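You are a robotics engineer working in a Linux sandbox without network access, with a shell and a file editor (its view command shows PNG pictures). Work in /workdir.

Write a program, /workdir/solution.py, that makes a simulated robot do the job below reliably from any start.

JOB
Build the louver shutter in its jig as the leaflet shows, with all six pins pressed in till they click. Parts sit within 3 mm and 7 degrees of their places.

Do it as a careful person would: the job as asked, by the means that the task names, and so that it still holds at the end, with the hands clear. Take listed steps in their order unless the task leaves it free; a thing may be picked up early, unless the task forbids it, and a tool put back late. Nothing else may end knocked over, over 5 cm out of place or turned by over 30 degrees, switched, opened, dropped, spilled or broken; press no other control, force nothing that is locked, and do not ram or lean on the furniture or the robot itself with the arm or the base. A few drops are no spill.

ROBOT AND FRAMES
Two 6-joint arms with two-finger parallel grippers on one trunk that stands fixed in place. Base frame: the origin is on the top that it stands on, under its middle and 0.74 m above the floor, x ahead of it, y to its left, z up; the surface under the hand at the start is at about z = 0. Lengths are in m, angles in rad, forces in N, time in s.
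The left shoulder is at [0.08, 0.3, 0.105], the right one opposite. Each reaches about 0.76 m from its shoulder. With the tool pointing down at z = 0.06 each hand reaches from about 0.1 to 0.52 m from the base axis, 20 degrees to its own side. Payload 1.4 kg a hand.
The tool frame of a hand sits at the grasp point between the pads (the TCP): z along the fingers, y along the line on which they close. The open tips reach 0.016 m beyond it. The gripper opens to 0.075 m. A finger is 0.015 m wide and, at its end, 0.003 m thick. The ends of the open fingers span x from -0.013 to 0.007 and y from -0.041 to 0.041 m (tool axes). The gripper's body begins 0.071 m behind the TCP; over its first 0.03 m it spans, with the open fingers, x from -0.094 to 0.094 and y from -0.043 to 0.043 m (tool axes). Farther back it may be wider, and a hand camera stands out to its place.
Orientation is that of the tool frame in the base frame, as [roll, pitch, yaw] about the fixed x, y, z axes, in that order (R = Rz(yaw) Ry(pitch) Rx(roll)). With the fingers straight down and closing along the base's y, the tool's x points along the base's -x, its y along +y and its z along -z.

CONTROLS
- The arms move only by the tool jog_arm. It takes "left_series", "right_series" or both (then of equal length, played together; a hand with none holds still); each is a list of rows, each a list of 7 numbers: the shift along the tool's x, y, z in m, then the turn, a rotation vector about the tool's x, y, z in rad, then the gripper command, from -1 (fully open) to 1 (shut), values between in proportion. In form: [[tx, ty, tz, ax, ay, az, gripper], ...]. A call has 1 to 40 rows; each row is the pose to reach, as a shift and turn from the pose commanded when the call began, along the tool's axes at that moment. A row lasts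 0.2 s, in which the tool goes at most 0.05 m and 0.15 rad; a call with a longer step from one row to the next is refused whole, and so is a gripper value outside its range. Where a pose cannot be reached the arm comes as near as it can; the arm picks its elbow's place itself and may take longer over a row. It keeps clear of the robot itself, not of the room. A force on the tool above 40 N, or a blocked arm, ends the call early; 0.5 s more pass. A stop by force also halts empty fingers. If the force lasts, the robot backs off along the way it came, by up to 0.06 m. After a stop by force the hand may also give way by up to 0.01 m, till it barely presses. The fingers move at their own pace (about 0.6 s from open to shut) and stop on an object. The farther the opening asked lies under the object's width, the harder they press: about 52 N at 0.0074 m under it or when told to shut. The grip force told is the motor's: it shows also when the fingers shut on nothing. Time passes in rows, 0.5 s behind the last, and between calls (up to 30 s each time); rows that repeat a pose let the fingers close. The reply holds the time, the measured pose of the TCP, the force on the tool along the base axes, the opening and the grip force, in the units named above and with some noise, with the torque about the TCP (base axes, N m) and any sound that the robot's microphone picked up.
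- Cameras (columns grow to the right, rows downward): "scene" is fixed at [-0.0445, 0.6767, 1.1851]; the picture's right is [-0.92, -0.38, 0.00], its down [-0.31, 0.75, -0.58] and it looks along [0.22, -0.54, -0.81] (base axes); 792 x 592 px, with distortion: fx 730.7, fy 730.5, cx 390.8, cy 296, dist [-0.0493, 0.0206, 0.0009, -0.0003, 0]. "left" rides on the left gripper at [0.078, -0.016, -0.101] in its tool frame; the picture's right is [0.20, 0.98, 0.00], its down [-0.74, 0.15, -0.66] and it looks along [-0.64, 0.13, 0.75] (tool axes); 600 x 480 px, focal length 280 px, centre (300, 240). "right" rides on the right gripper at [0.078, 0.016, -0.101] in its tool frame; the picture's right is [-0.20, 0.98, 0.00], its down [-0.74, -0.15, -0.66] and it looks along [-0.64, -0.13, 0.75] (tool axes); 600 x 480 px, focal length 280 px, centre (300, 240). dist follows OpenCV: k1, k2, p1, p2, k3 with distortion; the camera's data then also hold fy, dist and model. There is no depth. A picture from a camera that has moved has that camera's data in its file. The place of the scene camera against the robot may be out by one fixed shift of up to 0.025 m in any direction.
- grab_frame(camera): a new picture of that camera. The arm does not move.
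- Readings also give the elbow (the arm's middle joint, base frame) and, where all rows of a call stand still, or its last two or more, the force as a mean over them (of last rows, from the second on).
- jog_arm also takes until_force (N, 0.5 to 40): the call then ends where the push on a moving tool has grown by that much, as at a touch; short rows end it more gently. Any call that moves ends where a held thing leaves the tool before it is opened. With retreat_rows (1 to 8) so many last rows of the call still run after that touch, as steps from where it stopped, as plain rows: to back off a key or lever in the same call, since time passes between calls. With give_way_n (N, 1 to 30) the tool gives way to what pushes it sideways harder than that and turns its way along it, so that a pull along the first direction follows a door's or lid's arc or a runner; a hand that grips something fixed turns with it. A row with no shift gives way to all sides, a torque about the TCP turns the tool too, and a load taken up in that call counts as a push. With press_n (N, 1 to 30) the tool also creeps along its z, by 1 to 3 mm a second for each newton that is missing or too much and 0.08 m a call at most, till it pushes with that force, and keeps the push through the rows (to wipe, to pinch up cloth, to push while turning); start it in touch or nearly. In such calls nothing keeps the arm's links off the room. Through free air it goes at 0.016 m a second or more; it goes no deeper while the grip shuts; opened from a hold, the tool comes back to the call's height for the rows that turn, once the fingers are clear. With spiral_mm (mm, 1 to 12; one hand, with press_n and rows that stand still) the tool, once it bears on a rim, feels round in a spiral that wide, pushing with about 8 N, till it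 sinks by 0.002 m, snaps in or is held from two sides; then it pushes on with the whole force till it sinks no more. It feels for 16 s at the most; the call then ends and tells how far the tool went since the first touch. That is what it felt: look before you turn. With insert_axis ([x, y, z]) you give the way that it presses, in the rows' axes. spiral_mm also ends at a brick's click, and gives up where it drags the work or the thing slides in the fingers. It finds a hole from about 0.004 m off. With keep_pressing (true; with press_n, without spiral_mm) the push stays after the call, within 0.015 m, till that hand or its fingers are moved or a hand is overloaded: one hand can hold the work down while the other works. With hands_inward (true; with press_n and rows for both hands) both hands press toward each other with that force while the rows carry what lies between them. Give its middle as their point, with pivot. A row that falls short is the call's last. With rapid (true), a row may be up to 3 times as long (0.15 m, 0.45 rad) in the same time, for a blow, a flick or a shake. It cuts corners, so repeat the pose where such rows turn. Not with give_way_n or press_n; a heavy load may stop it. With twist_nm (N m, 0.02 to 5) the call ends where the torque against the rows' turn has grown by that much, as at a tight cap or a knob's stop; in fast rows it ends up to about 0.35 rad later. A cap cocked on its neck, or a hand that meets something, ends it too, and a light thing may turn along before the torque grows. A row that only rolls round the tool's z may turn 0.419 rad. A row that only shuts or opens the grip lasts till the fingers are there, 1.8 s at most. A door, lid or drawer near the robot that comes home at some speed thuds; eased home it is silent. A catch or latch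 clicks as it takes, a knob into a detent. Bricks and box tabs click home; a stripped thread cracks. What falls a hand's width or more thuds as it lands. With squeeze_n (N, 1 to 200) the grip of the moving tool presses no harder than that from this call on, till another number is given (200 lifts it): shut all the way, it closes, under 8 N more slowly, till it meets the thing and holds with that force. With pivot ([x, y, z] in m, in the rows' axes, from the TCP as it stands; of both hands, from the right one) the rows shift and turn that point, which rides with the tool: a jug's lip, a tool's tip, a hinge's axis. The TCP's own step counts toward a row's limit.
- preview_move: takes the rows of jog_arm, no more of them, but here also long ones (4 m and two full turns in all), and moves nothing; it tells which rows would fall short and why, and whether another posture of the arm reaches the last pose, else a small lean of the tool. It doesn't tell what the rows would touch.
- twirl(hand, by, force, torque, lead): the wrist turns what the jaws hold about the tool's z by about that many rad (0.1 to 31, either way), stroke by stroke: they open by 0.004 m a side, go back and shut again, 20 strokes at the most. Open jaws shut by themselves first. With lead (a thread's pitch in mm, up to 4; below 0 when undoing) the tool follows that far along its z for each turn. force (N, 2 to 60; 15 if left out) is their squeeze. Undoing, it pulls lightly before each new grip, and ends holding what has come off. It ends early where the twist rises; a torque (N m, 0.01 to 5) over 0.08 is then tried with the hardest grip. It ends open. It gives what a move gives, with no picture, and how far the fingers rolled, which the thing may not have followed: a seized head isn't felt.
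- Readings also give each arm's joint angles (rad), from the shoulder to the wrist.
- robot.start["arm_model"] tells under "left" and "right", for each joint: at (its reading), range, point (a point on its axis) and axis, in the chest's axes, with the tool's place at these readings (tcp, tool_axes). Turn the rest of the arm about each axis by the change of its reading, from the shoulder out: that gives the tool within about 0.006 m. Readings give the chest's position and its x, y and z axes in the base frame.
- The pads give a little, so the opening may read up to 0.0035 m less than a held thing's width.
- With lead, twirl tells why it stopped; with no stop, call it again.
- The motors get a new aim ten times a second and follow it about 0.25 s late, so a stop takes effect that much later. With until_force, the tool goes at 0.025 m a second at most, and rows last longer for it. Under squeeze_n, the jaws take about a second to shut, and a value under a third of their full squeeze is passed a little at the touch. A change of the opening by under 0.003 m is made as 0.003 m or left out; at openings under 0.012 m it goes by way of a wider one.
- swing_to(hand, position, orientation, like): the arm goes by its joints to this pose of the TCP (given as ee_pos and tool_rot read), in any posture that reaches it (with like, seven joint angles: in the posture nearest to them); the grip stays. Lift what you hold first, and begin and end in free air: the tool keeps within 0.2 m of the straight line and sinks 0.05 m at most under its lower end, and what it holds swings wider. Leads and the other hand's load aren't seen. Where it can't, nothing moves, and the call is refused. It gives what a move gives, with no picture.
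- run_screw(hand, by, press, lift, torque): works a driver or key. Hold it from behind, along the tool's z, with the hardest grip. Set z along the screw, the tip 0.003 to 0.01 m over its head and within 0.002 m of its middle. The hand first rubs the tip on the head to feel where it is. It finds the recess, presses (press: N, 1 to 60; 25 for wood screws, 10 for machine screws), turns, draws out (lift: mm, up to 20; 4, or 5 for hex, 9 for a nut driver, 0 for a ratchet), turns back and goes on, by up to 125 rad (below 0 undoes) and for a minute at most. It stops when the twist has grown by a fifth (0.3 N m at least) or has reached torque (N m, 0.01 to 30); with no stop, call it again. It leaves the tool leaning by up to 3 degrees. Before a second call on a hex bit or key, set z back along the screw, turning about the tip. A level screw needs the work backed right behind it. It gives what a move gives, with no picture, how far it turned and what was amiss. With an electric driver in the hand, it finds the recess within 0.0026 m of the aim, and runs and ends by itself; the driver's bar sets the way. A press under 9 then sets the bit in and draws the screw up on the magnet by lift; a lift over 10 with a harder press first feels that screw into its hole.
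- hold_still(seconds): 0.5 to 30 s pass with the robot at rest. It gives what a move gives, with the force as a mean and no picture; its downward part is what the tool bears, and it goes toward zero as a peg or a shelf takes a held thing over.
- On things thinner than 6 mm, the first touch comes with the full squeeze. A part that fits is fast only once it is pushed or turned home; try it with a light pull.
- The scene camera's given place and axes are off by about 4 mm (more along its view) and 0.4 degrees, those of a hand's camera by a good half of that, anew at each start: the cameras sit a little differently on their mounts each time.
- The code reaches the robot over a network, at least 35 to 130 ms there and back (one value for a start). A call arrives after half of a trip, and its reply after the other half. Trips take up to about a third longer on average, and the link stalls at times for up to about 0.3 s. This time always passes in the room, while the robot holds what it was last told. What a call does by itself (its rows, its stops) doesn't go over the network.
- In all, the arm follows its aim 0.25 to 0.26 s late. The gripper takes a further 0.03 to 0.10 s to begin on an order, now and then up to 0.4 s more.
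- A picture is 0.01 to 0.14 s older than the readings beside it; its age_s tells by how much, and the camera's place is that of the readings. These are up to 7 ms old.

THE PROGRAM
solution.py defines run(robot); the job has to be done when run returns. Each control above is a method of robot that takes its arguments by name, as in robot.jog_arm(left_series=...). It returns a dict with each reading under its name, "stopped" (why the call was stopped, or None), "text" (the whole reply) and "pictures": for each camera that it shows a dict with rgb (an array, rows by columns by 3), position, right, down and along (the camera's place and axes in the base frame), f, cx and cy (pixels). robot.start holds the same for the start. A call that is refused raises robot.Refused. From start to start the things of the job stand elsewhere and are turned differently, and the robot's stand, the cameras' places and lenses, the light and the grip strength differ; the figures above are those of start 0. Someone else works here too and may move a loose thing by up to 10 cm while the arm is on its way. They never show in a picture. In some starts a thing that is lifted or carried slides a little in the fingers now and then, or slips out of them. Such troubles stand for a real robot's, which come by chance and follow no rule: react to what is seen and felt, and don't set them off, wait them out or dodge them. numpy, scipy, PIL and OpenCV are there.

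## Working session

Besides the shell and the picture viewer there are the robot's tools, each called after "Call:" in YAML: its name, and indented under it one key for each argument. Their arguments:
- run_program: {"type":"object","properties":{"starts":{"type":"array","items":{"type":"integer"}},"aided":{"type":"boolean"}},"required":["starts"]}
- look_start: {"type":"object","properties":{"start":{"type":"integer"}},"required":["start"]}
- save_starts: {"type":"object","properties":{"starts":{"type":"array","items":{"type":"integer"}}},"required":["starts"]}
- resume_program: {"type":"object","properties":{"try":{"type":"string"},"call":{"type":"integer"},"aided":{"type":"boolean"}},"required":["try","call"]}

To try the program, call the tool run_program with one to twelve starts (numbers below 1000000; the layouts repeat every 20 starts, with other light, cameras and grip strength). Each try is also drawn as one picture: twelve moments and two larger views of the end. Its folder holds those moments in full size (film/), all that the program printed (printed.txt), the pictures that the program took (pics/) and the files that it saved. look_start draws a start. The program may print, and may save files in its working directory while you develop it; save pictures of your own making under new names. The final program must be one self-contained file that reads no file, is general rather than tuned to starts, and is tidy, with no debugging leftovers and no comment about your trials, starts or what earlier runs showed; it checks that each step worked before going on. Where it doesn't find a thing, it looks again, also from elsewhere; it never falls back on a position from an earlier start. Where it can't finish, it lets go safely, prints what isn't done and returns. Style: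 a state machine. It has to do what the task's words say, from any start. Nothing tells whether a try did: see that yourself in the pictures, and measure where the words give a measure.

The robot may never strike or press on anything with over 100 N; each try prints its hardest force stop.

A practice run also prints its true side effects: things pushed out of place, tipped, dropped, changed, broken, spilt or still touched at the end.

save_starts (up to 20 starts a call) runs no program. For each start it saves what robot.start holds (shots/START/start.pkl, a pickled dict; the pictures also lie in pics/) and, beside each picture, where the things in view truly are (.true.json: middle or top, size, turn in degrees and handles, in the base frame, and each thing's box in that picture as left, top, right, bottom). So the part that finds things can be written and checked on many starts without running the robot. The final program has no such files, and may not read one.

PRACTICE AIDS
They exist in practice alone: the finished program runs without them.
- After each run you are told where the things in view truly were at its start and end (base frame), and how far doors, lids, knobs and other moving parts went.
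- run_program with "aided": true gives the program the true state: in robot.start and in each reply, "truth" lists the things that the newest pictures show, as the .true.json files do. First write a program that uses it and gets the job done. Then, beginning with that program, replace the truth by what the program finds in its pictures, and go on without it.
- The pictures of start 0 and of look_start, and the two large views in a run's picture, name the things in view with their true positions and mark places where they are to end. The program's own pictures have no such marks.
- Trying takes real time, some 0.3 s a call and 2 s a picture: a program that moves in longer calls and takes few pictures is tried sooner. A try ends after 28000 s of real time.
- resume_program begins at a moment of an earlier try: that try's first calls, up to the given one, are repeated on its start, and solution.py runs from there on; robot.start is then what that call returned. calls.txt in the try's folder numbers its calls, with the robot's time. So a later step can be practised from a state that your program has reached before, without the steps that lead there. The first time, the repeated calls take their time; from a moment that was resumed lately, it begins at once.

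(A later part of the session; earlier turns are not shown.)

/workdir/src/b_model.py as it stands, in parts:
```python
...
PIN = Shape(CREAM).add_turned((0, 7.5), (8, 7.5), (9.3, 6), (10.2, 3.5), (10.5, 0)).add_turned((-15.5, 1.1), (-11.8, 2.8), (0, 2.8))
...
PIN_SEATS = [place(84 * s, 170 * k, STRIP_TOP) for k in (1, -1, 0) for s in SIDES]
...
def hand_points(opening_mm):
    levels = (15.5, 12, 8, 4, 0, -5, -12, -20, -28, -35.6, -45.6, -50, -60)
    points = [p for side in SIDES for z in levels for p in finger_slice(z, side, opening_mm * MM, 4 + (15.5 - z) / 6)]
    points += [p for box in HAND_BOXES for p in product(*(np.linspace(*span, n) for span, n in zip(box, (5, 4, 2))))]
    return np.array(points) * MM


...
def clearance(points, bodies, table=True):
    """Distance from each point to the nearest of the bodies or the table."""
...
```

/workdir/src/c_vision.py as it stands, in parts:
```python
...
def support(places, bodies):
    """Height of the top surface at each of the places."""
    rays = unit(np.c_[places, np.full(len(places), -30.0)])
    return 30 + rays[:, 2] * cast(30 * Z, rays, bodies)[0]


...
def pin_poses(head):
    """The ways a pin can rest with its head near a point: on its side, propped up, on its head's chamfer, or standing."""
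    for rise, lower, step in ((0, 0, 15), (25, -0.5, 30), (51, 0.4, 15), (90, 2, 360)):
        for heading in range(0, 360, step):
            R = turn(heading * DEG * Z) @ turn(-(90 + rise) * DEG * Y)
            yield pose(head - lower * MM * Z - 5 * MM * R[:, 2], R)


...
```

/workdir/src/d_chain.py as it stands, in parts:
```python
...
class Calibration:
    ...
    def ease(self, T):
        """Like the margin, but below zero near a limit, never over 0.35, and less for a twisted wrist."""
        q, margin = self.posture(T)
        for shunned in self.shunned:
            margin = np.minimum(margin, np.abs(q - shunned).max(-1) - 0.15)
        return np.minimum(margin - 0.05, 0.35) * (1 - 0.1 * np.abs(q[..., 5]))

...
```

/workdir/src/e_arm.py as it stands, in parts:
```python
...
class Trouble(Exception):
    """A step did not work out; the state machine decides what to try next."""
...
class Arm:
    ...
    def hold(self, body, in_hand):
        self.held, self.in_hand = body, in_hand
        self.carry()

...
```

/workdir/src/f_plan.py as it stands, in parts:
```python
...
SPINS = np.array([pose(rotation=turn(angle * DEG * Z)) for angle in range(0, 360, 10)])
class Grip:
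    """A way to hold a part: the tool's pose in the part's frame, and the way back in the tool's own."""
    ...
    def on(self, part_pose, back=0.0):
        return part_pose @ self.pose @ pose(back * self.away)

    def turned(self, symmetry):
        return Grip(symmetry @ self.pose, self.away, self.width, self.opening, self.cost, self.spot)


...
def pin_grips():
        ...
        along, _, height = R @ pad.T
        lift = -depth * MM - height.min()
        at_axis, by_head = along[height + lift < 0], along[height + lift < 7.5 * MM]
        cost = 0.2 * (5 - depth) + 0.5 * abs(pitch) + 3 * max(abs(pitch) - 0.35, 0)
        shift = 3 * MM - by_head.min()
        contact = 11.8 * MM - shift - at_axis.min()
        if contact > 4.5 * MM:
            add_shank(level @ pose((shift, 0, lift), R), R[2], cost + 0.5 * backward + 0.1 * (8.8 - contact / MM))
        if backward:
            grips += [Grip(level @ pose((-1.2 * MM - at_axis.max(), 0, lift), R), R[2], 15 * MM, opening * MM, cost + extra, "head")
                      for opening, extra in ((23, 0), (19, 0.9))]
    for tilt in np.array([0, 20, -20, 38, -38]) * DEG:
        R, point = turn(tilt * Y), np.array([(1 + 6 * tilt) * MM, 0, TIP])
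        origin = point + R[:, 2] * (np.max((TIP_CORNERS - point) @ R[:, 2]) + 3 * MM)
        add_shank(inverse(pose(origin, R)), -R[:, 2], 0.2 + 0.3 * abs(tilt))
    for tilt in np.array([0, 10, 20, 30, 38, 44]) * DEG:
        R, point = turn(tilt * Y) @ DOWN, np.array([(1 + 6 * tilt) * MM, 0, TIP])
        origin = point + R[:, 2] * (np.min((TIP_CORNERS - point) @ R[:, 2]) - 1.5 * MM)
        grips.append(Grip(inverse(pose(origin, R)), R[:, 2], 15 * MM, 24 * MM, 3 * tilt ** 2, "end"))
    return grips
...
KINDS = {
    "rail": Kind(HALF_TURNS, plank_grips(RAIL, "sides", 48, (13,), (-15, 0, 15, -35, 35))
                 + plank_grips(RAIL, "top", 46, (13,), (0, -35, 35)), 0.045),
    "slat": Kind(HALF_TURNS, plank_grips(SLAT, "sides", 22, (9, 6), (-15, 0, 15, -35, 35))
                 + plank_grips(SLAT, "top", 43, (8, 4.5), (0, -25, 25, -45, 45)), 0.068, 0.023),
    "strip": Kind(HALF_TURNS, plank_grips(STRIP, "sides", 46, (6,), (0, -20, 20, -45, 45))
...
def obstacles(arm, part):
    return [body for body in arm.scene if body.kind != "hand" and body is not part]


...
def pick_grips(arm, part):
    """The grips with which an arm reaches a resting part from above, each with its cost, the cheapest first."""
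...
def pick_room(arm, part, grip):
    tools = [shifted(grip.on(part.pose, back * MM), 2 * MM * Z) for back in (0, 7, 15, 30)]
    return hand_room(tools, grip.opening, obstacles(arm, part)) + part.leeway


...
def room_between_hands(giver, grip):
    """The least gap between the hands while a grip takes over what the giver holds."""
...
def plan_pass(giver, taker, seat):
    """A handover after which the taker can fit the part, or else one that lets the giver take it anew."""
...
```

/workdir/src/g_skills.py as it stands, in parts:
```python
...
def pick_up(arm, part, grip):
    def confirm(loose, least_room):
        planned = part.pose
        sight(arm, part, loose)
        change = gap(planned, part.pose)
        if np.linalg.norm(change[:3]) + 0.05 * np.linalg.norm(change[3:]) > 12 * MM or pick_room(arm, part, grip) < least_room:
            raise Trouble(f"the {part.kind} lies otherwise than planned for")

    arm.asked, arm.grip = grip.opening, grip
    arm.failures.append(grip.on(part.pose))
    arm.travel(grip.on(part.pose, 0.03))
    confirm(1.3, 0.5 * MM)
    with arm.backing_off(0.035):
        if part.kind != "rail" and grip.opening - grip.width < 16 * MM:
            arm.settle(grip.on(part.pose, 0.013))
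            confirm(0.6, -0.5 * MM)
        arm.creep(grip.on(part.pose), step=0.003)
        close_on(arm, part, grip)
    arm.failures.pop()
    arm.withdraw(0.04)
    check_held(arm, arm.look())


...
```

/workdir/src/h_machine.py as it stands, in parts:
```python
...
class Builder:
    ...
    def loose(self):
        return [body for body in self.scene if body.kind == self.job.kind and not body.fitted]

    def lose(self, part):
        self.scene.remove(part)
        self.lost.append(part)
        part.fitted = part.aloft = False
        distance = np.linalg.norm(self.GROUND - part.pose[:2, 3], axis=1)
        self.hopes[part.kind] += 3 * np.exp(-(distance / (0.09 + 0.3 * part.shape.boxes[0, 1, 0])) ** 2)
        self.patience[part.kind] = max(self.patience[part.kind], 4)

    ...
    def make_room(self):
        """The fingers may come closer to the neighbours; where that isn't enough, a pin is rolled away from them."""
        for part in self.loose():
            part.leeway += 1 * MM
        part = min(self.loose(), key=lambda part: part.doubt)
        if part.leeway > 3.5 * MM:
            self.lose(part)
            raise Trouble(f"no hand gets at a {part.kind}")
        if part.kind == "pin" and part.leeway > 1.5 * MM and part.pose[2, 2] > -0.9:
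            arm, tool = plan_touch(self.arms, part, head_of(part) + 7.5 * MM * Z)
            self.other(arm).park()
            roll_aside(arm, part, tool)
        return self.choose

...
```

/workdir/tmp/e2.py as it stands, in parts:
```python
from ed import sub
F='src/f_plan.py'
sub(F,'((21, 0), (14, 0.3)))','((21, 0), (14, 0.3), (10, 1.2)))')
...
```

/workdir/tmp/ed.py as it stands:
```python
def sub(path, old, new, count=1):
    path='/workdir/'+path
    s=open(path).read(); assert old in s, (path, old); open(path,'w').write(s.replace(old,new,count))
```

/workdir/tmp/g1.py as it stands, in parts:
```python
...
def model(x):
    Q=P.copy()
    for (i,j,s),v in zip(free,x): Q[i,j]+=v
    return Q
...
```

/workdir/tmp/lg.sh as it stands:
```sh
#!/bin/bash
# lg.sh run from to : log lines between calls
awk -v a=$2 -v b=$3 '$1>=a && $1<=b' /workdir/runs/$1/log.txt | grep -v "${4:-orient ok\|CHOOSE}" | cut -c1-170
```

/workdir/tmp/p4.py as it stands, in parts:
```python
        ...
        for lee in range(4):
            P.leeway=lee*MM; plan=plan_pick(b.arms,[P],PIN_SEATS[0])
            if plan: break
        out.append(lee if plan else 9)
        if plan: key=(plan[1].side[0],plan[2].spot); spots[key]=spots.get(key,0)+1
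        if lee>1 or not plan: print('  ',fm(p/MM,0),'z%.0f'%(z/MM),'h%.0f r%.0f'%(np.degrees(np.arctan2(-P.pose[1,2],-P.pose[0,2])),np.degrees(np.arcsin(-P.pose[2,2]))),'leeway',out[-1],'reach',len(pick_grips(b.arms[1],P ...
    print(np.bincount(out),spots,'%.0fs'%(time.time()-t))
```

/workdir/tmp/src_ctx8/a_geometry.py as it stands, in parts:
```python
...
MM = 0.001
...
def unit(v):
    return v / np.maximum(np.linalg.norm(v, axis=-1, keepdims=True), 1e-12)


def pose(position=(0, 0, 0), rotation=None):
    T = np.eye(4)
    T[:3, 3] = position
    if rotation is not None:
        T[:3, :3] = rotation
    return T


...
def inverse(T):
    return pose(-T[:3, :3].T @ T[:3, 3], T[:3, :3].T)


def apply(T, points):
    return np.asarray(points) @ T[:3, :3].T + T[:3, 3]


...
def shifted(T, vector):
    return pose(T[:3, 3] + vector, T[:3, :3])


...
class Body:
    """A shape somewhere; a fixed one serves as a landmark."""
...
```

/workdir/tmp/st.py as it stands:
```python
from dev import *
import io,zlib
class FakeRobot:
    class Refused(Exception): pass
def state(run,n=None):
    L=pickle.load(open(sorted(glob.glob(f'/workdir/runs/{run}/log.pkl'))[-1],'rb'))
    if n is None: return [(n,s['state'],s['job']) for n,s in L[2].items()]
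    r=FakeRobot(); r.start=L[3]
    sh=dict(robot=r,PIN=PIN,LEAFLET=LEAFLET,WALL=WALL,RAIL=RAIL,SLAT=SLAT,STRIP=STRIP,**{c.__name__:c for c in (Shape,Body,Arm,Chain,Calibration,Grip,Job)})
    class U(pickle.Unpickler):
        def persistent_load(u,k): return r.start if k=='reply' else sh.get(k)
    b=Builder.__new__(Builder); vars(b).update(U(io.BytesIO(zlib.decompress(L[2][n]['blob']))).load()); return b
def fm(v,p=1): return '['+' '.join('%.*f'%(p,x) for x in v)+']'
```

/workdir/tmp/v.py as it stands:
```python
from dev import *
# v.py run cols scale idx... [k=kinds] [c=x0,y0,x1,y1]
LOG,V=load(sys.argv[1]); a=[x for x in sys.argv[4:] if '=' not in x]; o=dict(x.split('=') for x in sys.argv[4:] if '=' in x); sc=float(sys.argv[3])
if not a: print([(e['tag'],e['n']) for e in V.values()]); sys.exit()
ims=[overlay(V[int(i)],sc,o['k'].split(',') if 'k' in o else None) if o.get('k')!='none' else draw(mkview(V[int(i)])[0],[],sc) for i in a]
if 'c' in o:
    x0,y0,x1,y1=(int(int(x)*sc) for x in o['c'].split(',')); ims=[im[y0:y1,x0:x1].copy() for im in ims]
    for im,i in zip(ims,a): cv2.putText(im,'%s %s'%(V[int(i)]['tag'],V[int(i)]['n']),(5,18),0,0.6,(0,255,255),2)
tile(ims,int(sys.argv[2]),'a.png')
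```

View /workdir/tmp/a.png

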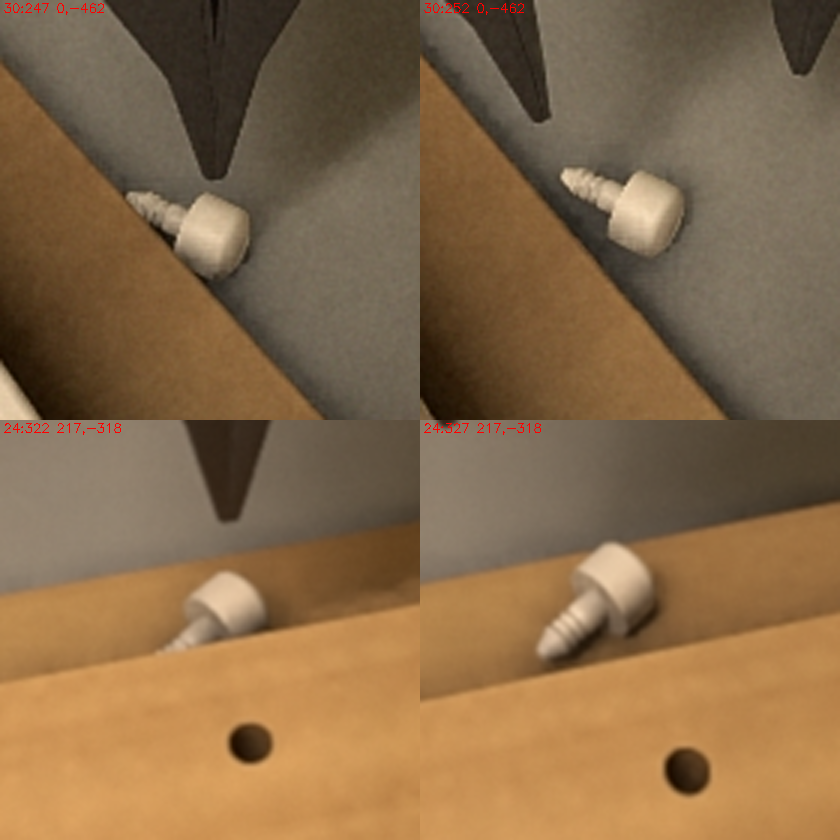

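```bash
cd /workdir/tmp; export OMP_NUM_THREADS=1; cp -r ../src src_ctx9; cat > e1.py <<'E'
from ed import sub
sub('src/f_plan.py','''    tools = [shifted(grip.on(part.pose, back * MM), 2 * MM * Z) for back in (0, 7, 15, 30)]
''','''    lift = (0.5 if part.kind == "pin" else 2) * MM * Z
    tools = [shifted(grip.on(part.pose, back * MM), lift) for back in (0, 2, 7, 15, 30)]
''')
sub('src/g_skills.py','confirm(0.6, -0.5 * MM)','confirm(0.6, -0.1 * MM)')
sub('src/h_machine.py','''        """The fingers may come closer to the neighbours; where that isn't enough, a pin is rolled away from them."""
        for part in self.loose():
            part.leeway += 1 * MM
        part = min(self.loose(), key=lambda part: part.doubt)
        if part.leeway > 3.5 * MM:
            self.lose(part)
            raise Trouble(f"no hand gets at a {part.kind}")
        if part.kind == "pin" and part.leeway > 1.5 * MM and part.pose[2, 2] > -0.9:
''','''        """The fingers may come closer to the neighbours, and a pin is rolled away from them."""
        part = min(self.loose(), key=lambda part: part.doubt)
        rolls = part.kind == "pin" and part.pose[2, 2] > -0.9
        part.leeway += (0.4 if rolls else 1) * MM
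        if part.leeway > (2.1 if rolls else 3.5) * MM:
            self.lose(part)
            raise Trouble(f"no hand gets at a {part.kind}")
        if rolls:
''')
E
python3 e1.py; sed -i 's/P.leeway=lee\*MM/P.leeway=lee*.4*MM/; s/if lee>1 or not plan/if lee>0 or not plan/' p4.py; timeout 500 python3 p4.py 0 1
```

```text
start 0 [-275.4 54.9 -5.2]
   [218 -322] z12 h120 r-0 leeway 9 reach 232 None
   [217 -318] z12 h-105 r-0 leeway 9 reach 407 None
   [26 -337] z12 h-15 r-0 leeway 9 reach 288 None
   [30 -235] z12 h30 r-0 leeway 9 reach 299 None
   [-80 -459] z0 h180 r-0 leeway 2 reach 318 shank
   [71 -294] z12 h-90 r-0 leeway 3 reach 505 shank
   [152 -404] z12 h105 r51 leeway 9 reach 228 None
   [72 -327] z12 h90 r-0 leeway 1 reach 508 shank
   [252 -430] z0 h-120 r-0 leeway 9 reach 306 None
[241   1   1   1   0   0   0   0   0   6] {('r', 'shank'): 187, ('r', 'head'): 56, ('l', 'shank'): 1} 87s
start 1 [-286.3 -45.5 -1.9]
   [101 -306] z12 h45 r-0 leeway 9 reach 242 None
   [-84 -320] z12 h45 r-0 leeway 2 reach 192 head
   [96 -362] z12 h-15 r-0 leeway 9 reach 246 None
   [34 -362] z12 h75 r-0 leeway 1 reach 492 shank
   [78 -214] z12 h150 r-0 leeway 1 reach 368 head
   [-36 -372] z12 h-120 r-0 leeway 9 reach 412 None
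   [71 -225] z12 h-90 r-0 leeway 2 reach 463 head
   [253 -362] z0 h-120 r-0 leeway 9 reach 314 None
   [27 -302] z12 h-15 r-0 leeway 9 reach 282 None
   [-88 -329] z12 h-30 r-0 leeway 2 reach 204 shank
   [-74 -329] z12 h-75 r-0 leeway 9 reach 281 None
   [-78 -359] z12 h-165 r-0 leeway 1 reach 112 shank
   [-41 -204] z12 h60 r-0 leeway 3 reach 288 head
   [110 -393] z12 h-15 r-0 leeway 9 reach 204 None
[236   3   3   1   0   0   0   0   0   7] {('r', 'shank'): 174, ('l', 'head'): 8, ('r', 'head'): 56, ('l', 'shank'): 5} 108s
```

```bash
cd /workdir/tmp; export OMP_NUM_THREADS=1; cat > p5.py <<'E'
from st import *
run='0'
n=[k for k,s,j in state('022_start'+run) if s=='search' and j.startswith('pin')][0]
b=state('022_start'+run,n); b.scene[:]=[x for x in b.scene if x.kind not in('slat','rail','pin')]
for a in b.arms: a.failures=[]
for (x,y,h) in ((26,-337,-15),(30,-235,30),(252,-430,-120),(218,-322,120)):
    p=np.array([x,y])*MM; z=support(p[None],b.scene)[0]
    G=list(pin_poses(np.r_[p,z+.0075]))[:24]
    T=min(G,key=lambda T:abs((np.degrees(np.arctan2(-T[1,2],-T[0,2]))-h+180)%360-180)); P=Body('pin',PIN,T)
    arm=b.arms[1]; g=pick_grips(arm,P)
    print(x,y,h,fm(T[:3,3]/MM),len(g),{s:sum(k.spot==s for c,k in g) for s in('shank','head','end')})
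    for spot in ('shank','head'):
        r=sorted(((pick_room(arm,P,k),i) for i,(c,k) in enumerate(g) if k.spot==spot),reverse=True)[:2]
        for room,i in r:
            k=g[i][1]; t=k.on(T); pts=apply(t,hand_points(round(k.opening/MM))); c=clearance(pts,b.scene[:2]+[x for x in b.scene[2:] if x.kind!='hand'])
            print('   ',spot,'%.1f'%(room/MM),fm(t[:3,2],2),fm(t[:3,0],2),fm(pts[c.argmin()]/MM),fm(hand_points(round(k.opening/MM))[c.argmin()]/MM))
    # all head grips regardless of reach
    gs=[k for k in KINDS['pin'].grips if k.spot=='head' and T[2,:3]@k.pose[:3,2]<-0.9]
    print('    ease head',fm(np.sort(arm.model.ease(np.array([k.on(T) for k in gs])))[-3:],2), fm(gs[0].on(T)[:3,0],2))
E
python3 p5.py; sed -n 1,161p ../src/d_chain.py
```

```text
26 -337 -15 [30.8 -338.3 19.5] 288 {'shank': 288, 'head': 0, 'end': 0}
    shank -0.3 [0.56 0.16 -0.81] [-0.79 0.39 -0.47] [48.1 -329.8 23.6] [1.0 13.3 15.5]
    shank -0.7 [0.45 0.37 -0.81] [-0.86 0.41 -0.30] [49.9 -337.4 23.5] [-5.0 7.0 15.5]
    ease head [-0.52 -0.52 -0.52] [0.91 -0.24 0.34]
30 -235 30 [34.3 -232.5 19.5] 297 {'shank': 297, 'head': 0, 'end': 0}
    shank -0.8 [0.71 -0.23 -0.66] [-0.59 -0.71 -0.38] [48.2 -232.9 23.0] [4.0 -7.8 15.5]
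    shank -1.0 [0.60 -0.35 -0.72] [-0.70 -0.66 -0.26] [48.7 -232.2 23.4] [1.0 -7.8 15.5]
    ease head [-0.19 -0.19 -0.19] [0.81 0.47 0.34]
252 -430 -120 [249.5 -434.3 7.5] 306 {'shank': 198, 'head': 108, 'end': 0}
    shank -4.7 [-0.03 -0.38 -0.93] [0.52 0.78 -0.34] [235.6 -441.6 6.9] [-0.5 -8.4 12.0]
    shank -4.8 [0.23 0.06 -0.97] [-0.47 -0.87 -0.17] [235.7 -441.3 7.3] [-0.5 8.4 12.0]
    head -1.8 [-0.03 -0.38 -0.93] [-0.52 -0.78 0.34] [239.3 -425.7 7.6] [7.0 12.9 12.0]
    head -2.0 [0.06 -0.24 -0.97] [-0.52 -0.84 0.17] [238.5 -425.1 9.5] [7.0 13.6 8.0]
    ease head [0.31 0.31 0.31] [-0.47 -0.81 0.34]
218 -322 120 [215.5 -317.7 19.5] 232 {'shank': 108, 'head': 124, 'end': 0}
    shank -6.0 [-0.11 -0.46 -0.88] [0.57 -0.76 0.32] [199.2 -306.1 21.2] [-7.9 8.4 12.0]
    shank -6.5 [0.03 -0.38 -0.93] [-0.52 0.78 -0.34] [199.4 -306.3 20.7] [7.0 -8.4 12.0]
    head -1.2 [-0.01 -0.58 -0.81] [-0.58 0.66 -0.47] [205.6 -325.1 23.5] [7.0 -12.9 12.0]
    head -1.7 [-0.01 -0.58 -0.81] [-0.58 0.66 -0.47] [205.0 -324.0 25.5] [7.0 -13.6 8.0]
    ease head [0.33 0.33 0.33] [-0.47 0.81 0.34]


# ---------------------------------------------------------------- kinematics

def turned(axis, angles, vectors):
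    return (turns(axis, angles) @ np.asarray(vectors)[..., None])[..., 0]


def angle_about(axis, u, v):
    return np.arctan2(np.cross(u, v) @ axis, np.sum(u * v, -1) - (u @ axis) * (v @ axis))


class Chain:
    """An arm of a yaw joint, three parallel pitch joints, a wrist yaw and a roll, in the base frame."""

    # Distances that the camera, the middle of the hand and the wrist have to keep.
    FROM_UPPER_ARM, FROM_MAST = np.array([0.068, 0.12, 0.068]), np.array([0.065, 0.11, 0.075])

    def __init__(self, model, chest, camera):
        self.balls = np.array([camera + (0.005, 0, -0.014), (-0.015, 0, -0.057), (0, 0, -0.18)])
        joints = [k for k, (low, high) in enumerate(model["range"]) if high > low]
        self.home, self.limits = np.array(model["at"])[joints], np.array(model["range"])[joints]
        self.points = apply(chest, np.array(model["point"])[joints])
        self.axes = unit(np.array(model["axis"])[joints] @ chest[:3, :3].T)
        self.tool = chest @ pose(model["tcp"], Rotation.from_matrix(np.transpose(model["tool_axes"])).as_matrix())
        self.upper = self.points[2] - self.points[1]
        self.wrist = self.points[5] + self.axes[5] * ((self.points[4] - self.points[5]) @ self.axes[5])

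    def forward(self, q):
        """The tool's pose, and the points and axes of the joints."""
        T, points, axes = np.eye(4), [], []
        for point, axis, angle in zip(self.points, self.axes, q - self.home):
            points.append(apply(T, point))
            axes.append(T[:3, :3] @ axis)
            T = T @ about(point, np.r_[0, 0, 0, angle * axis])
        return T @ self.tool, np.array(points), np.array(axes)

    def solve(self, T):
        """Joint angles for one pose or a stack of them, and how far the arm is from being stretched out."""
        p, a, n = self.points, self.axes, self.axes[1]
        G = T @ inverse(self.tool)
        wrist = G[..., :3, :3] @ self.wrist + G[..., :3, 3] - p[0]
        yaw = angle_about(a[0], self.wrist - p[0], wrist)
        wrist, R = turned(a[0], -yaw, wrist) + p[0], turns(a[0], -yaw) @ G[..., :3, :3]
        pitch = angle_about(n, np.cross(n, a[5]), np.cross(n, R @ a[5]))
        span = wrist + turned(n, pitch, p[3] - self.wrist) - p[1]
        upper, fore = self.upper, p[3] - p[2]
        cosine = (np.sum(span ** 2, -1) - upper @ upper - fore @ fore) / (2 * np.linalg.norm(upper) * np.linalg.norm(fore))
        elbow = np.arccos(np.clip(cosine, -1, 1)) - angle_about(n, upper, fore)
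        shoulder = angle_about(n, upper + turned(n, elbow, fore), span)
        R = turns(n, -pitch) @ R
        swivel = angle_about(a[4], a[5], R @ a[5])
        roll = angle_about(a[5], a[4], turned(a[4], -swivel, R @ a[4]))
        q = self.home + np.stack([yaw, shoulder, elbow, pitch - shoulder - elbow, swivel, roll], -1)
        middle = self.limits.mean(1)
        q = (q - middle + np.pi) % (2 * np.pi) - np.pi + middle
        return q, 4 * (0.985 - np.abs(cosine))

    def margin(self, q):
        """How far the joints are from their limits and, a centimetre counting as 0.1, the hand from the robot's body."""
        balls, room = apply(self.tool, self.balls), []
        for k in range(5, -1, -1):
            balls = turned(self.axes[k], (q - self.home)[..., k, None], balls - self.points[k]) + self.points[k]
            if k == 2:
                along = np.clip((balls - self.points[1]) @ self.upper / (self.upper @ self.upper), 0, 1)
                room.append(np.linalg.norm(balls - self.points[1] - along[..., None] * self.upper, axis=-1) - self.FROM_UPPER_ARM)
        room.append(np.linalg.norm(balls[..., :2], axis=-1) - self.FROM_MAST)
        return np.concatenate([q - self.limits[:, 0], self.limits[:, 1] - q, 10 * room[0], 10 * room[1]], -1).min(-1)


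class Calibration:
    """A Kalman filter for where an arm stands and how its tool truly lies against its readings.

    The state holds six values each for: the stand, the tool on its flange, the joints' offsets,
    their sag under the hand's weight, and their slack, which is new after every move."""

    SLACK = np.array([2.3, 0.6, 0.6, 0.8, 0.8, 0.8]) * 1e-3

    def __init__(self, chain, stand, q):
        self.chain, self.stand, self.q = chain, stand, q
        self.state, self.shunned = np.zeros(30), []
        deviation = np.r_[0.05, 0.05, 0.005, 0.009, 0.009, 0.04, np.repeat([0.0006, 0.002, 0.005, 0.05, 0.02, 0.06], 3), self.SLACK]
        self.covariance = np.diag(deviation ** 2)

    def follow(self, q, strained=False):
        self.q = q
        self.state[24:] = self.covariance[24:] = self.covariance[:, 24:] = 0
        self.covariance[24:, 24:] = np.diag((self.SLACK + 0.008 * strained) ** 2)

    @property
    def base(self):
        return about(np.zeros(3), self.state[:6]) @ self.stand

    @property
    def flange(self):
        return about(np.zeros(3), self.state[6:12])

    def levers(self, q):
        tool, points, axes = self.chain.forward(q)
        return np.sum(axes * np.cross(apply(tool, (-0.04, 0, -0.11)) - points, -Z), 1)

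    def errors(self, q):
        return self.state[12:18] + self.state[18:24] * self.levers(q)

    def tool_at(self, q):
        return self.base @ self.chain.forward(q + self.errors(q))[0] @ self.flange

    def tool(self):
        return self.tool_at(self.q + self.state[24:])

    def readings_for(self, T):
        """The joint readings at which the tool truly has pose T."""
        true = self.chain.solve(inverse(self.base) @ T @ inverse(self.flange))[0]
        return true - self.errors(true - self.state[12:18])

    def posture(self, T):
        """For a pose, or each of a stack: the joints' readings, roughly, and the margin with which it is reached."""
        true, stretch = self.chain.solve(inverse(self.base) @ T @ inverse(self.flange))
        q = true - self.errors(self.q)
        motor = apply_each(T, apply(inverse(self.chain.tool), self.chain.wrist[None]))[..., 0, 1] + 0.05 * np.sin(q[..., 0])
        from_wall = motor - WALL.boxes[0, 1, 1] - 0.055
        return q, np.minimum(np.minimum(stretch, 10 * from_wall), self.chain.margin(q))

    def margin(self, T):
        return self.posture(T)[1]

    def ease(self, T):
        """Like the margin, but below zero near a limit, never over 0.35, and less for a twisted wrist."""
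        q, margin = self.posture(T)
        for shunned in self.shunned:
            margin = np.minimum(margin, np.abs(q - shunned).max(-1) - 0.15)
        return np.minimum(margin - 0.05, 0.35) * (1 - 0.1 * np.abs(q[..., 5]))

    def slopes(self, pivot):
        tool, points, axes = self.chain.forward(self.q + self.errors(self.q))
        tool, points, axes = self.base @ tool, apply(self.base, points), axes @ self.base[:3, :3].T

        def turning(points, axes):
            return np.c_[np.cross(axes, pivot - points), axes].T

        def free(T):
            return np.c_[np.r_[T[:3, :3], np.zeros((3, 3))], turning(T[:3, 3], T[:3, :3].T)]

        joints = turning(points, axes)
        return np.c_[free(np.eye(4)), free(tool), joints, joints * self.levers(self.q), joints]

    def doubt(self, pivot):
        slopes = self.slopes(pivot)
        return slopes @ self.covariance @ slopes.T

    def learn(self, mount, camera, information, play=0):
        """Takes in the pose of the hand's camera as a picture gave it."""
        noise = np.linalg.inv(information + np.linalg.inv(spread(50, 20))) + spread(0.12, 0.035) + play
        prior = self.state.copy()
        for _ in range(3):
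            believed = self.tool() @ mount
            slopes = self.slopes(believed[:3, 3])
            gain = self.covariance @ slopes.T @ np.linalg.inv(slopes @ self.covariance @ slopes.T + noise)
            self.state = prior + gain @ (gap(believed, camera) + slopes @ (self.state - prior))
        self.covariance -= gain @ slopes @ self.covariance
        self.covariance = (self.covariance + self.covariance.T) / 2
```

```bash
cd /workdir/tmp; export OMP_NUM_THREADS=1; cat > e2.py <<'E'
from ed import sub
sub('src/f_plan.py','''        if backward:
            grips += [Grip(level @ pose((-1.2 * MM - at_axis.max(), 0, lift), R), R[2], 15 * MM, opening * MM, cost + extra, "head")
                      for opening, extra in ((23, 0), (19, 0.9))]
''','''        grips += [Grip(level @ pose((-1.2 * MM - at_axis.max(), 0, lift), R), R[2], 15 * MM, opening * MM, cost + extra + 1 - backward, "head")
                  for opening, extra in ((23, 0), (19, 0.9))]
''')
E
python3 e2.py; cat > p6.py <<'E'
from st import *
run='0'
n=[k for k,s,j in state('022_start'+run) if s=='search' and j.startswith('pin')][0]
b=state('022_start'+run,n); b.scene[:]=[x for x in b.scene if x.kind not in('slat','rail','pin')]
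L,R=b.arms
for g in KINDS['pin'].basic_grips:
    if g.spot=='head' and g.opening>0.02:
        P=Body('pin',PIN,pose(Z)); R.grip=g; R.hold(P,inverse(g.pose)); t=time.time()
        rel=[k.turned(s) for k in KINDS['pin'].basic_grips if k.spot=='shank' for s in SPINS[::3]]
        best=max(room_between_hands(R,k) for k in rel)
        p=plan_pass(R,L,PIN_SEATS[0])
        print('cost %.2f'%g.cost,'x',fm(g.pose[:3,0],2),'at',fm(g.pose[:3,3]/MM),'room %.1f'%(best/MM),p and (p[0].spot,round(p[0].cost,2),round(room_between_hands(R,p[0])/MM,1)),'%.1fs'%(time.time()-t),flush=True)
E
timeout 550 python3 p6.py
```

```text
cost 1.78 x [0.50 0.00 0.87] at [10.9 0.0 11.2] room 0.5 None 6.8s
cost 2.08 x [0.50 0.00 0.87] at [12.4 0.0 6.9] room 0.5 None 6.6s
cost 1.17 x [0.34 0.00 0.94] at [11.3 0.0 9.0] room 2.4 ('shank', np.float64(1.4), np.float64(2.4)) 7.0s
cost 1.47 x [0.34 0.00 0.94] at [12.8 0.0 6.2] room 2.1 ('shank', np.float64(1.4), np.float64(2.1)) 7.0s
cost 1.09 x [0.17 0.00 0.98] at [11.1 0.0 8.9] room 3.0 ('shank', np.float64(0.94), np.float64(2.8)) 6.7s
cost 1.39 x [0.17 0.00 0.98] at [12.6 0.0 7.4] room 3.5 ('shank', np.float64(0.65), np.float64(2.4)) 6.7s
cost 1.00 x [-0.00 0.00 1.00] at [10.5 0.0 10.4] room 4.9 ('shank', np.float64(0.4), np.float64(2.4)) 6.6s
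cost 1.30 x [-0.00 0.00 1.00] at [12.0 0.0 8.7] room 4.5 ('shank', np.float64(0.4), np.float64(2.1)) 6.6s
cost 1.09 x [-0.17 0.00 0.98] at [11.5 0.0 10.4] room 5.6 ('shank', np.float64(0.7), np.float64(2.6)) 6.7s
cost 1.39 x [-0.17 0.00 0.98] at [13.0 0.0 9.5] room 5.6 ('shank', np.float64(0.4), np.float64(3.0)) 7.0s
cost 1.17 x [-0.34 0.00 0.94] at [12.0 0.0 11.4] room 6.2 ('shank', np.float64(0.7), np.float64(4.3)) 6.8s
cost 1.47 x [-0.34 0.00 0.94] at [13.5 0.0 9.4] room 5.1 ('shank', np.float64(0.7), np.float64(3.3)) 6.7s
cost 1.78 x [-0.50 0.00 0.87] at [11.9 0.0 11.2] room 5.3 ('shank', np.float64(0.4), np.float64(4.2)) 6.4s
cost 2.08 x [-0.50 0.00 0.87] at [13.4 0.0 8.7] room 3.9 ('shank', np.float64(0.7), np.float64(3.2)) 6.3s
cost 0.78 x [0.50 -0.00 -0.87] at [10.9 0.0 12.9] room 8.8 ('shank', np.float64(0.09), np.float64(5.0)) 8.3s
cost 1.08 x [0.50 -0.00 -0.87] at [12.4 0.0 10.4] room 7.0 ('shank', np.float64(0.3), np.float64(4.9)) 6.8s
cost 0.17 x [0.34 -0.00 -0.94] at [11.3 0.0 13.1] room 9.8 ('shank', np.float64(0.17), np.float64(7.8)) 8.1s
cost 0.47 x [0.34 -0.00 -0.94] at [12.8 0.0 11.3] room 8.2 ('shank', np.float64(0.17), np.float64(5.6)) 8.2s
cost 0.09 x [0.17 -0.00 -0.98] at [11.1 0.0 10.8] room 8.8 ('shank', np.float64(0.17), np.float64(6.5)) 8.4s
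cost 0.39 x [0.17 -0.00 -0.98] at [12.6 0.0 10.8] room 8.6 ('shank', np.float64(-0.0), np.float64(4.5)) 8.5s
cost 0.00 x [0.00 -0.00 -1.00] at [10.5 0.0 8.2] room 7.2 ('shank', np.float64(0.4), np.float64(5.1)) 8.3s
cost 0.30 x [0.00 -0.00 -1.00] at [12.0 0.0 8.2] room 7.2 ('shank', np.float64(0.4), np.float64(5.1)) 8.4s
cost 0.09 x [-0.17 -0.00 -0.98] at [11.5 0.0 6.3] room 6.5 ('shank', np.float64(0.4), np.float64(5.8)) 8.5s
cost 0.39 x [-0.17 -0.00 -0.98] at [13.0 0.0 6.0] room 6.5 ('shank', np.float64(0.4), np.float64(5.8)) 8.3s
cost 0.17 x [-0.34 -0.00 -0.94] at [12.0 0.0 4.2] room 6.5 ('shank', np.float64(0.4), np.float64(4.1)) 7.7s
cost 0.47 x [-0.34 -0.00 -0.94] at [13.5 0.0 3.7] room 6.8 ('shank', np.float64(0.7), np.float64(4.7)) 7.8s
cost 0.78 x [-0.50 -0.00 -0.87] at [11.9 0.0 2.3] room 7.2 ('shank', np.float64(0.4), np.float64(4.3)) 7.6s
cost 1.08 x [-0.50 -0.00 -0.87] at [13.4 0.0 1.5] room 7.3 ('shank', np.float64(0.4), np.float64(4.4)) 7.6s
```

```bash
cd /workdir/tmp; export OMP_NUM_THREADS=1; python3 - <<'E'
from ed import sub
sub('src/f_plan.py','''        grips += [Grip(level @ pose((-1.2 * MM - at_axis.max(), 0, lift), R), R[2], 15 * MM, opening * MM, cost + extra + 1 - backward, "head")
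                  for opening, extra in ((23, 0), (19, 0.9))]
''','''        place, cost = level @ pose((-1.2 * MM - at_axis.max(), 0, lift), R), cost + (0 if backward else 1.3 - pitch)
        grips += [Grip(place, R[2], 15 * MM, opening * MM, cost + extra, "head") for opening, extra in ((23, 0), (19, 0.9))]
''')
sub('tmp/p4.py','''            if plan: break
''','''            if plan: break
            aside,axis=unit(np.cross(Z,P.pose[:3,2])),apply(P.pose,np.outer((-14,-7,0,7),Z)*MM)
            aside=max((aside,-aside),key=lambda way:clearance(axis+4*MM*way,obstacles(b.arms[0],P)).sum())
            P.pose=shifted(P.pose,6*MM*aside)
''')
E
timeout 560 python3 p4.py 0 1 6
```

```text
start 0 [-275.4 54.9 -5.2]
   [218 -322] z12 h120 r-0 leeway 1 reach 234 head
   [217 -318] z12 h-105 r-0 leeway 1 reach 543 head
   [-80 -459] z0 h180 r-0 leeway 1 reach 357 shank
   [71 -294] z12 h-90 r-0 leeway 1 reach 685 shank
   [152 -404] z12 h105 r51 leeway 9 reach 236 None
   [72 -327] z12 h90 r-0 leeway 1 reach 657 shank
   [252 -430] z0 h-120 r-0 leeway 1 reach 412 head
[243   6   0   0   0   0   0   0   0   1] {('r', 'shank'): 186, ('r', 'head'): 62, ('l', 'shank'): 1} 71s
start 1 [-286.3 -45.5 -1.9]
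   [34 -362] z12 h75 r-0 leeway 1 reach 680 shank
   [78 -214] z12 h150 r-0 leeway 1 reach 418 head
   [-36 -372] z12 h-120 r-0 leeway 1 reach 512 head
   [71 -225] z12 h-90 r-0 leeway 1 reach 591 shank
   [253 -362] z0 h-120 r-0 leeway 1 reach 395 head
   [-74 -329] z12 h-75 r-0 leeway 1 reach 362 head
   [-78 -359] z12 h-165 r-0 leeway 1 reach 139 shank
   [110 -393] z12 h-15 r-0 leeway 2 reach 334 shank
[242   7   1] {('r', 'shank'): 174, ('l', 'head'): 6, ('r', 'head'): 65, ('l', 'shank'): 5} 84s
start 6 [-271.1 -95.5 -3.4]
   [248 -351] z0 h-90 r-0 leeway 1 reach 533 shank
   [174 -232] z12 h-30 r-0 leeway 1 reach 363 head
   [71 -321] z12 h-105 r-0 leeway 1 reach 566 head
   [-71 -367] z12 h75 r-0 leeway 1 reach 427 head
   [253 -291] z0 h120 r-0 leeway 1 reach 455 head
   [208 -461] z0 h30 r-0 leeway 1 reach 281 head
   [76 -261] z12 h105 r-0 leeway 1 reach 651 shank
   [73 -386] z12 h-105 r-0 leeway 1 reach 656 head
   [36 -253] z12 h-60 r-0 leeway 1 reach 752 head
   [-73 -243] z12 h60 r-0 leeway 1 reach 516 head
[240  10] {('r', 'shank'): 205, ('r', 'head'): 38, ('l', 'shank'): 1, ('l', 'head'): 6} 78s
```

```bash
cd /workdir/tmp; ./lg.sh 025_start38 0 400 "CHOOSE" | grep -B14 -A16 "RECOVER" | head -70;  ./lg.sh 025_start27 0 400 "CHOOSE" | grep -B10 -A12 "RECOVER" | head -50
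```

```text
45       strip at [-83.5 -0.1 44.5] ok 127 1.00 144 / 127 1.00 147 [0.2 0.0 0.3 -0.1 -0.3 -0.0]
45 JUDGE t=82 cpu=6 strip 1 
45   OFF strip 1 [-0.0 -0.2 0.3 -0.3 0.1 -0.0] [0.3 0.6]
45 FETCH t=82 cpu=6 strip 2 
45   plan left sides 1.00 [211.0 0.0 27.4] [-0.00 -0.48 -0.88]
47    l sight<confirm<pick_up<pick_u orient ok 270 0.84 [-1.4 -2.2 -0.9 -0.1 0.2 -0.2]
47       strip at [210.2 0.6 26.6] ok 119 1.00 147 / 119 1.00 147 [-0.8 0.6 -0.8 -0.0 0.4 -0.1]
48    l settle<pick_up<pick_up<fetch miss [-1.4 1.3 -2.6 0.1 0.3 0.3] F [-1.4 0.1 -1.5] 0.0462
49    l settle<pick_up<pick_up<fetch miss [1.1 -0.7 2.4 -0.3 -0.2 -0.2] F [-3.1 1.9 -0.6] 0.0462
50    l settle<pick_up<pick_up<fetch miss [0.3 -0.2 0.2 -0.2 -0.1 -0.0] F [-3.1 2.2 -1.1] 0.0462
51    l sight<confirm<pick_up<pick_u orient ok 262 0.85 [-0.7 -0.6 -1.0 0.0 0.1 -0.1]
51       strip at [210.4 0.2 26.7] ok 116 1.00 140 / 116 1.00 141 [0.2 -0.4 0.1 -0.0 0.0 -0.0]
52    l pick_up<pick_up<fetch miss [-0.2 0.0 -1.0 0.1 0.1 -0.0] F [3.6 -1.1 0.0] 0.0462
54    TEXT ['stopped in row 5 (left hand): the held thing left the tool; the commanded pose is now the measured one']
55 RECOVER t=105 cpu=7 strip 2 a strip is not where it was
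58 SEARCH t=108 cpu=7 strip 2 
60    l search orient ok 275 0.74 [1.1 0.7 0.6 -0.1 -0.1 0.1]
62    l search orient FAILED 79 0.37 [0.0 0.0 0.0 0.0 0.0 0.0]
62    l search orient FAILED 80 0.37 [0.0 0.0 0.0 0.0 0.0 0.0]
62   FOUND strip [213.0 -0.6 27.4] [-1 -1 90] doubt 0.0
62 FETCH t=118 cpu=18 strip 2 
62   plan left sides 0.72 [213.0 -0.6 27.4] [0.02 -0.39 -0.92]
64    l sight<confirm<pick_up<pick_u orient ok 257 0.82 [-1.3 -1.6 -1.0 0.0 0.2 -0.2]
64       strip at [211.5 -0.6 26.2] ok 122 0.99 139 / 122 0.99 139 [-1.5 0.0 -1.2 0.0 1.6 -0.3]
65    l settle<pick_up<pick_up<fetch miss [0.1 0.0 -0.1 0.2 -0.1 0.2] F [4.1 -1.8 1.4] 0.0459
66    l sight<confirm<pick_up<pick_u orient ok 238 0.79 [-0.8 -0.6 -1.1 0.1 0.2 -0.1]
66       strip at [211.6 -1.0 26.4] ok 122 0.99 144 / 122 0.99 144 [0.1 -0.5 0.2 -0.1 0.3 -0.0]
67    l pick_up<pick_up<fetch miss [-1.2 0.9 -2.4 0.3 0.4 0.1] F [1.0 -0.2 -1.8] 0.0459
70    l pick_up<pick_up<fetch orient ok 209 0.87 [-0.2 0.4 0.3 0.0 0.0 0.1]
70       strip held ok 85 0.93 101 / 85 0.92 90 [-0.8 -0.0 -0.9 0.0 -0.1 0.0]
70 ROUTE t=139 cpu=19 strip 2 
49       strip at [210.8 -0.9 26.8] ok 117 0.96 129 / 122 1.00 149 [-0.5 -2.1 -1.8 0.1 1.3 -0.1]
50    r pick_up<pick_up<fetch miss [-0.9 -1.1 -1.5 -0.3 0.3 -0.2] F [-0.6 -0.2 -0.7] 0.0461
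53    r pick_up<pick_up<fetch orient FAILED 26 0.13 [0.0 0.0 0.0 0.0 0.0 0.0]
53    r pick_up<pick_up<fetch orient FAILED 62 0.30 [0.0 0.0 0.0 0.0 0.0 0.0]
53       strip held ok 89 0.97 113 / 91 0.98 114 [0.5 -0.1 0.6 0.0 0.0 -0.0]
53 ROUTE t=97 cpu=7 strip 2 
53 FIT t=97 cpu=7 strip 2 
55    r check<approach<strip<fit<fit orient FAILED 15 0.15 [0.0 0.0 0.0 0.0 0.0 0.0]
55    r check<approach<strip<fit<fit orient FAILED 18 0.10 [0.0 0.0 0.0 0.0 0.0 0.0]
55    r check<approach<strip<fit<fit orient FAILED 32 0.17 [0.0 0.0 0.0 0.0 0.0 0.0]
56 RECOVER t=102 cpu=7 strip 2 the picture does not show both the frame and the strip in the hand
58 ROUTE t=104 cpu=7 strip 2 
58 FIT t=104 cpu=7 strip 2 
60    r check<approach<strip<fit<fit orient ok 77 0.80 [0.7 -0.5 -0.0 0.0 -0.0 -0.1]
60       strip held ok 88 0.96 94 / 86 0.93 108 [0.0 0.0 -0.1 -0.0 0.0 -0.0]
61    r settle<approach<strip<fit<fi miss [-1.4 -0.8 -1.5 -0.6 0.3 0.3] F [1.7 1.7 0.5] 0.031
62    r settle<approach<strip<fit<fi miss [-0.6 0.2 -1.4 -0.2 0.2 0.2] F [-0.5 -1.2 -1.8] 0.031
63    r settle<approach<strip<fit<fi miss [-2.1 -1.0 -1.5 -0.3 0.3 0.0] F [1.0 1.1 -0.6] 0.031
64    r settle<approach<strip<fit<fi miss [-0.5 -0.4 0.5 0.0 -0.0 -0.0] F [1.1 0.6 -0.6] 0.031
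65    r check<approach<strip<fit<fit orient ok 65 0.72 [-0.1 0.1 0.1 0.0 0.0 0.0]
65       strip held ok 93 1.00 122 / 93 1.00 121 [0.0 0.0 -0.1 -0.0 -0.0 -0.1]
66    r push<strip<fit<fit miss [1.3 0.4 1.0 0.2 -0.6 0.0] F [0.5 0.1 -1.2] 0.031
68 CHECK t=128 cpu=8 strip 2 
```

```bash
cd /workdir/tmp; export OMP_NUM_THREADS=1; ./lg.sh 025_start27 0 53 "CHOOSE" | cut -c1-140; rm -f a.png; python3 v.py 025_start27 2 1 47 49 53 55
```

```text
0 MODE P
0 FIND_JIG t=0 cpu=0  
2 CALIBRATE t=0 cpu=3  
4    l calibrate orient ok 347 0.97 [0.5 -1.1 0.1 -0.0 -0.1 -0.1]
6    l calibrate orient ok 489 0.96 [0.1 -1.1 0.5 -0.1 -0.0 0.4]
8    l calibrate orient ok 374 0.96 [-0.7 2.0 -0.0 0.3 0.0 0.1]
10    l calibrate orient ok 383 0.92 [1.5 1.2 -0.4 -0.0 -0.1 0.3]
12    l calibrate orient ok 446 0.89 [-0.2 -0.1 -0.4 0.3 -0.1 -0.1]
14    l calibrate orient ok 187 0.91 [0.3 0.1 -0.1 -0.0 -0.0 0.0]
17    r calibrate orient ok 452 0.92 [-1.3 0.2 -0.8 -0.2 0.3 0.1]
19    r calibrate orient ok 703 0.96 [0.1 -0.3 -0.4 -0.1 -0.1 -0.4]
21    r calibrate orient ok 481 0.94 [-0.3 -2.3 -0.1 -0.3 0.3 0.0]
23    r calibrate orient ok 272 0.97 [1.7 0.0 0.5 0.2 -0.2 -0.2]
25    r calibrate orient ok 393 0.91 [0.1 0.0 0.0 -0.3 -0.2 0.1]
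27    r calibrate orient ok 295 0.92 [0.7 -0.2 -0.2 0.1 -0.1 -0.0]
28 FETCH t=44 cpu=4 strip 1 
28   plan right sides 0.48 [147.0 0.0 27.4] [0.00 0.30 -0.96]
30    r sight<confirm<pick_up<pick_u orient ok 232 0.91 [0.2 -2.0 -1.2 -0.1 0.2 -0.1]
30       strip at [147.1 -0.3 27.6] ok 131 1.00 158 / 130 0.99 160 [0.1 -0.3 0.2 -0.1 -0.1 -0.1]
31    r settle<pick_up<pick_up<fetch miss [0.4 0.1 0.6 0.2 -0.1 -0.3] F [-4.7 -3.0 -1.9] 0.0461
32    r sight<confirm<pick_up<pick_u orient ok 213 0.91 [-0.4 -0.1 -0.2 -0.1 0.0 0.1]
32       strip at [147.2 -0.4 27.5] ok 125 0.98 143 / 125 0.98 143 [0.1 -0.1 -0.1 0.0 0.0 -0.0]
33    r pick_up<pick_up<fetch miss [-0.1 -0.3 -1.5 -0.1 0.2 -0.1] F [3.3 1.4 0.9] 0.0461
36    r pick_up<pick_up<fetch orient ok 232 0.91 [-0.6 0.4 -0.4 -0.1 0.0 0.1]
36       strip held ok 91 0.98 109 / 91 0.98 106 [-2.3 -0.1 -2.2 -0.0 -0.4 -0.1]
36 ROUTE t=62 cpu=5 strip 1 
36 FIT t=62 cpu=5 strip 1 
38    r check<approach<strip<fit<fit orient ok 155 0.96 [-0.1 -0.4 -0.6 -0.1 0.1 -0.0]
38       strip held ok 92 0.99 111 / 92 0.99 113 [0.1 0.0 -0.1 0.0 0.0 0.0]
39    r settle<approach<strip<fit<fi miss [0.1 -0.3 -0.6 -0.2 0.1 0.2] F [-0.7 -0.9 -1.7] 0.031
40    r check<approach<strip<fit<fit orient ok 150 0.97 [-0.1 0.1 -0.0 -0.0 -0.0 0.0]
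40       strip held ok 93 1.00 113 / 92 1.00 114 [0.1 0.0 -0.2 0.0 0.0 -0.0]
41    r push<strip<fit<fit miss [-2.1 0.5 0.9 0.1 0.3 -0.1] F [-1.8 -2.1 3.1] 0.031
43 CHECK t=79 cpu=6 strip 1 
44    r check orient ok 166 0.95 [0.1 -0.1 -0.1 -0.0 0.0 -0.0]
44       strip at [-84.8 0.6 44.7] ok 125 0.98 147 / 125 0.98 152 [-0.8 0.2 0.5 -0.0 -0.3 -0.1]
44 JUDGE t=79 cpu=6 strip 1 
44   OFF strip 1 [0.2 0.8 0.5 -0.3 0.0 -0.1] [1.2 0.5]
44 FETCH t=79 cpu=6 strip 2 
44   plan right sides 0.72 [211.0 0.0 27.4] [0.00 0.39 -0.92]
46    r sight<confirm<pick_up<pick_u orient FAILED 63 0.22 [0.0 0.0 0.0 0.0 0.0 0.0]
46    r sight<confirm<pick_up<pick_u orient ok 249 0.89 [-7.8 -0.4 -8.4 -0.7 1.3 0.3]
46       strip at [211.3 1.1 28.5] ok 122 0.98 144 / 121 0.97 146 [0.3 1.1 1.1 -0.2 -0.6 0.1]
47    r settle<pick_up<pick_up<fetch miss [1.0 -0.1 2.0 0.2 -0.3 0.0] F [-6.5 -3.6 -1.5] 0.0461
48    r settle<pick_up<pick_up<fetch miss [-0.0 0.5 0.7 0.1 -0.1 -0.0] F [2.2 0.9 2.2] 0.0461
49    r sight<confirm<pick_up<pick_u orient ok 241 0.90 [0.3 0.8 1.3 0.2 -0.2 0.0]
49       strip at [210.8 -0.9 26.8] ok 117 0.96 129 / 122 1.00 149 [-0.5 -2.1 -1.8 0.1 1.3 -0.1]
50    r pick_up<pick_up<fetch miss [-0.9 -1.1 -1.5 -0.3 0.3 -0.2] F [-0.6 -0.2 -0.7] 0.0461
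53    r pick_up<pick_up<fetch orient FAILED 26 0.13 [0.0 0.0 0.0 0.0 0.0 0.0]
53    r pick_up<pick_up<fetch orient FAILED 62 0.30 [0.0 0.0 0.0 0.0 0.0 0.0]
53       strip held ok 89 0.97 113 / 91 0.98 114 [0.5 -0.1 0.6 0.0 0.0 -0.0]
53 ROUTE t=97 cpu=7 strip 2 
53 FIT t=97 cpu=7 strip 2 Traceback (most recent call last):
  File "/workdir/tmp/v.py", line 5, in <module>
    ims=[overlay(V[int(i)],sc,o['k'].split(',') if 'k' in o else None) if o.get('k')!='none' else draw(mkview(V[int(i)])[0],[],sc) for i in a]
                 ~^^^^^^^^
KeyError: 47
```

View /workdir/tmp/a.png

```text
The path /workdir/tmp/a.png does not exist. Please provide a valid path.
```

```bash
cd /workdir/tmp; export OMP_NUM_THREADS=1; rm -f a.png; python3 v.py 025_start27 2 1 46 49 53 55
```

```text
(no output)
```

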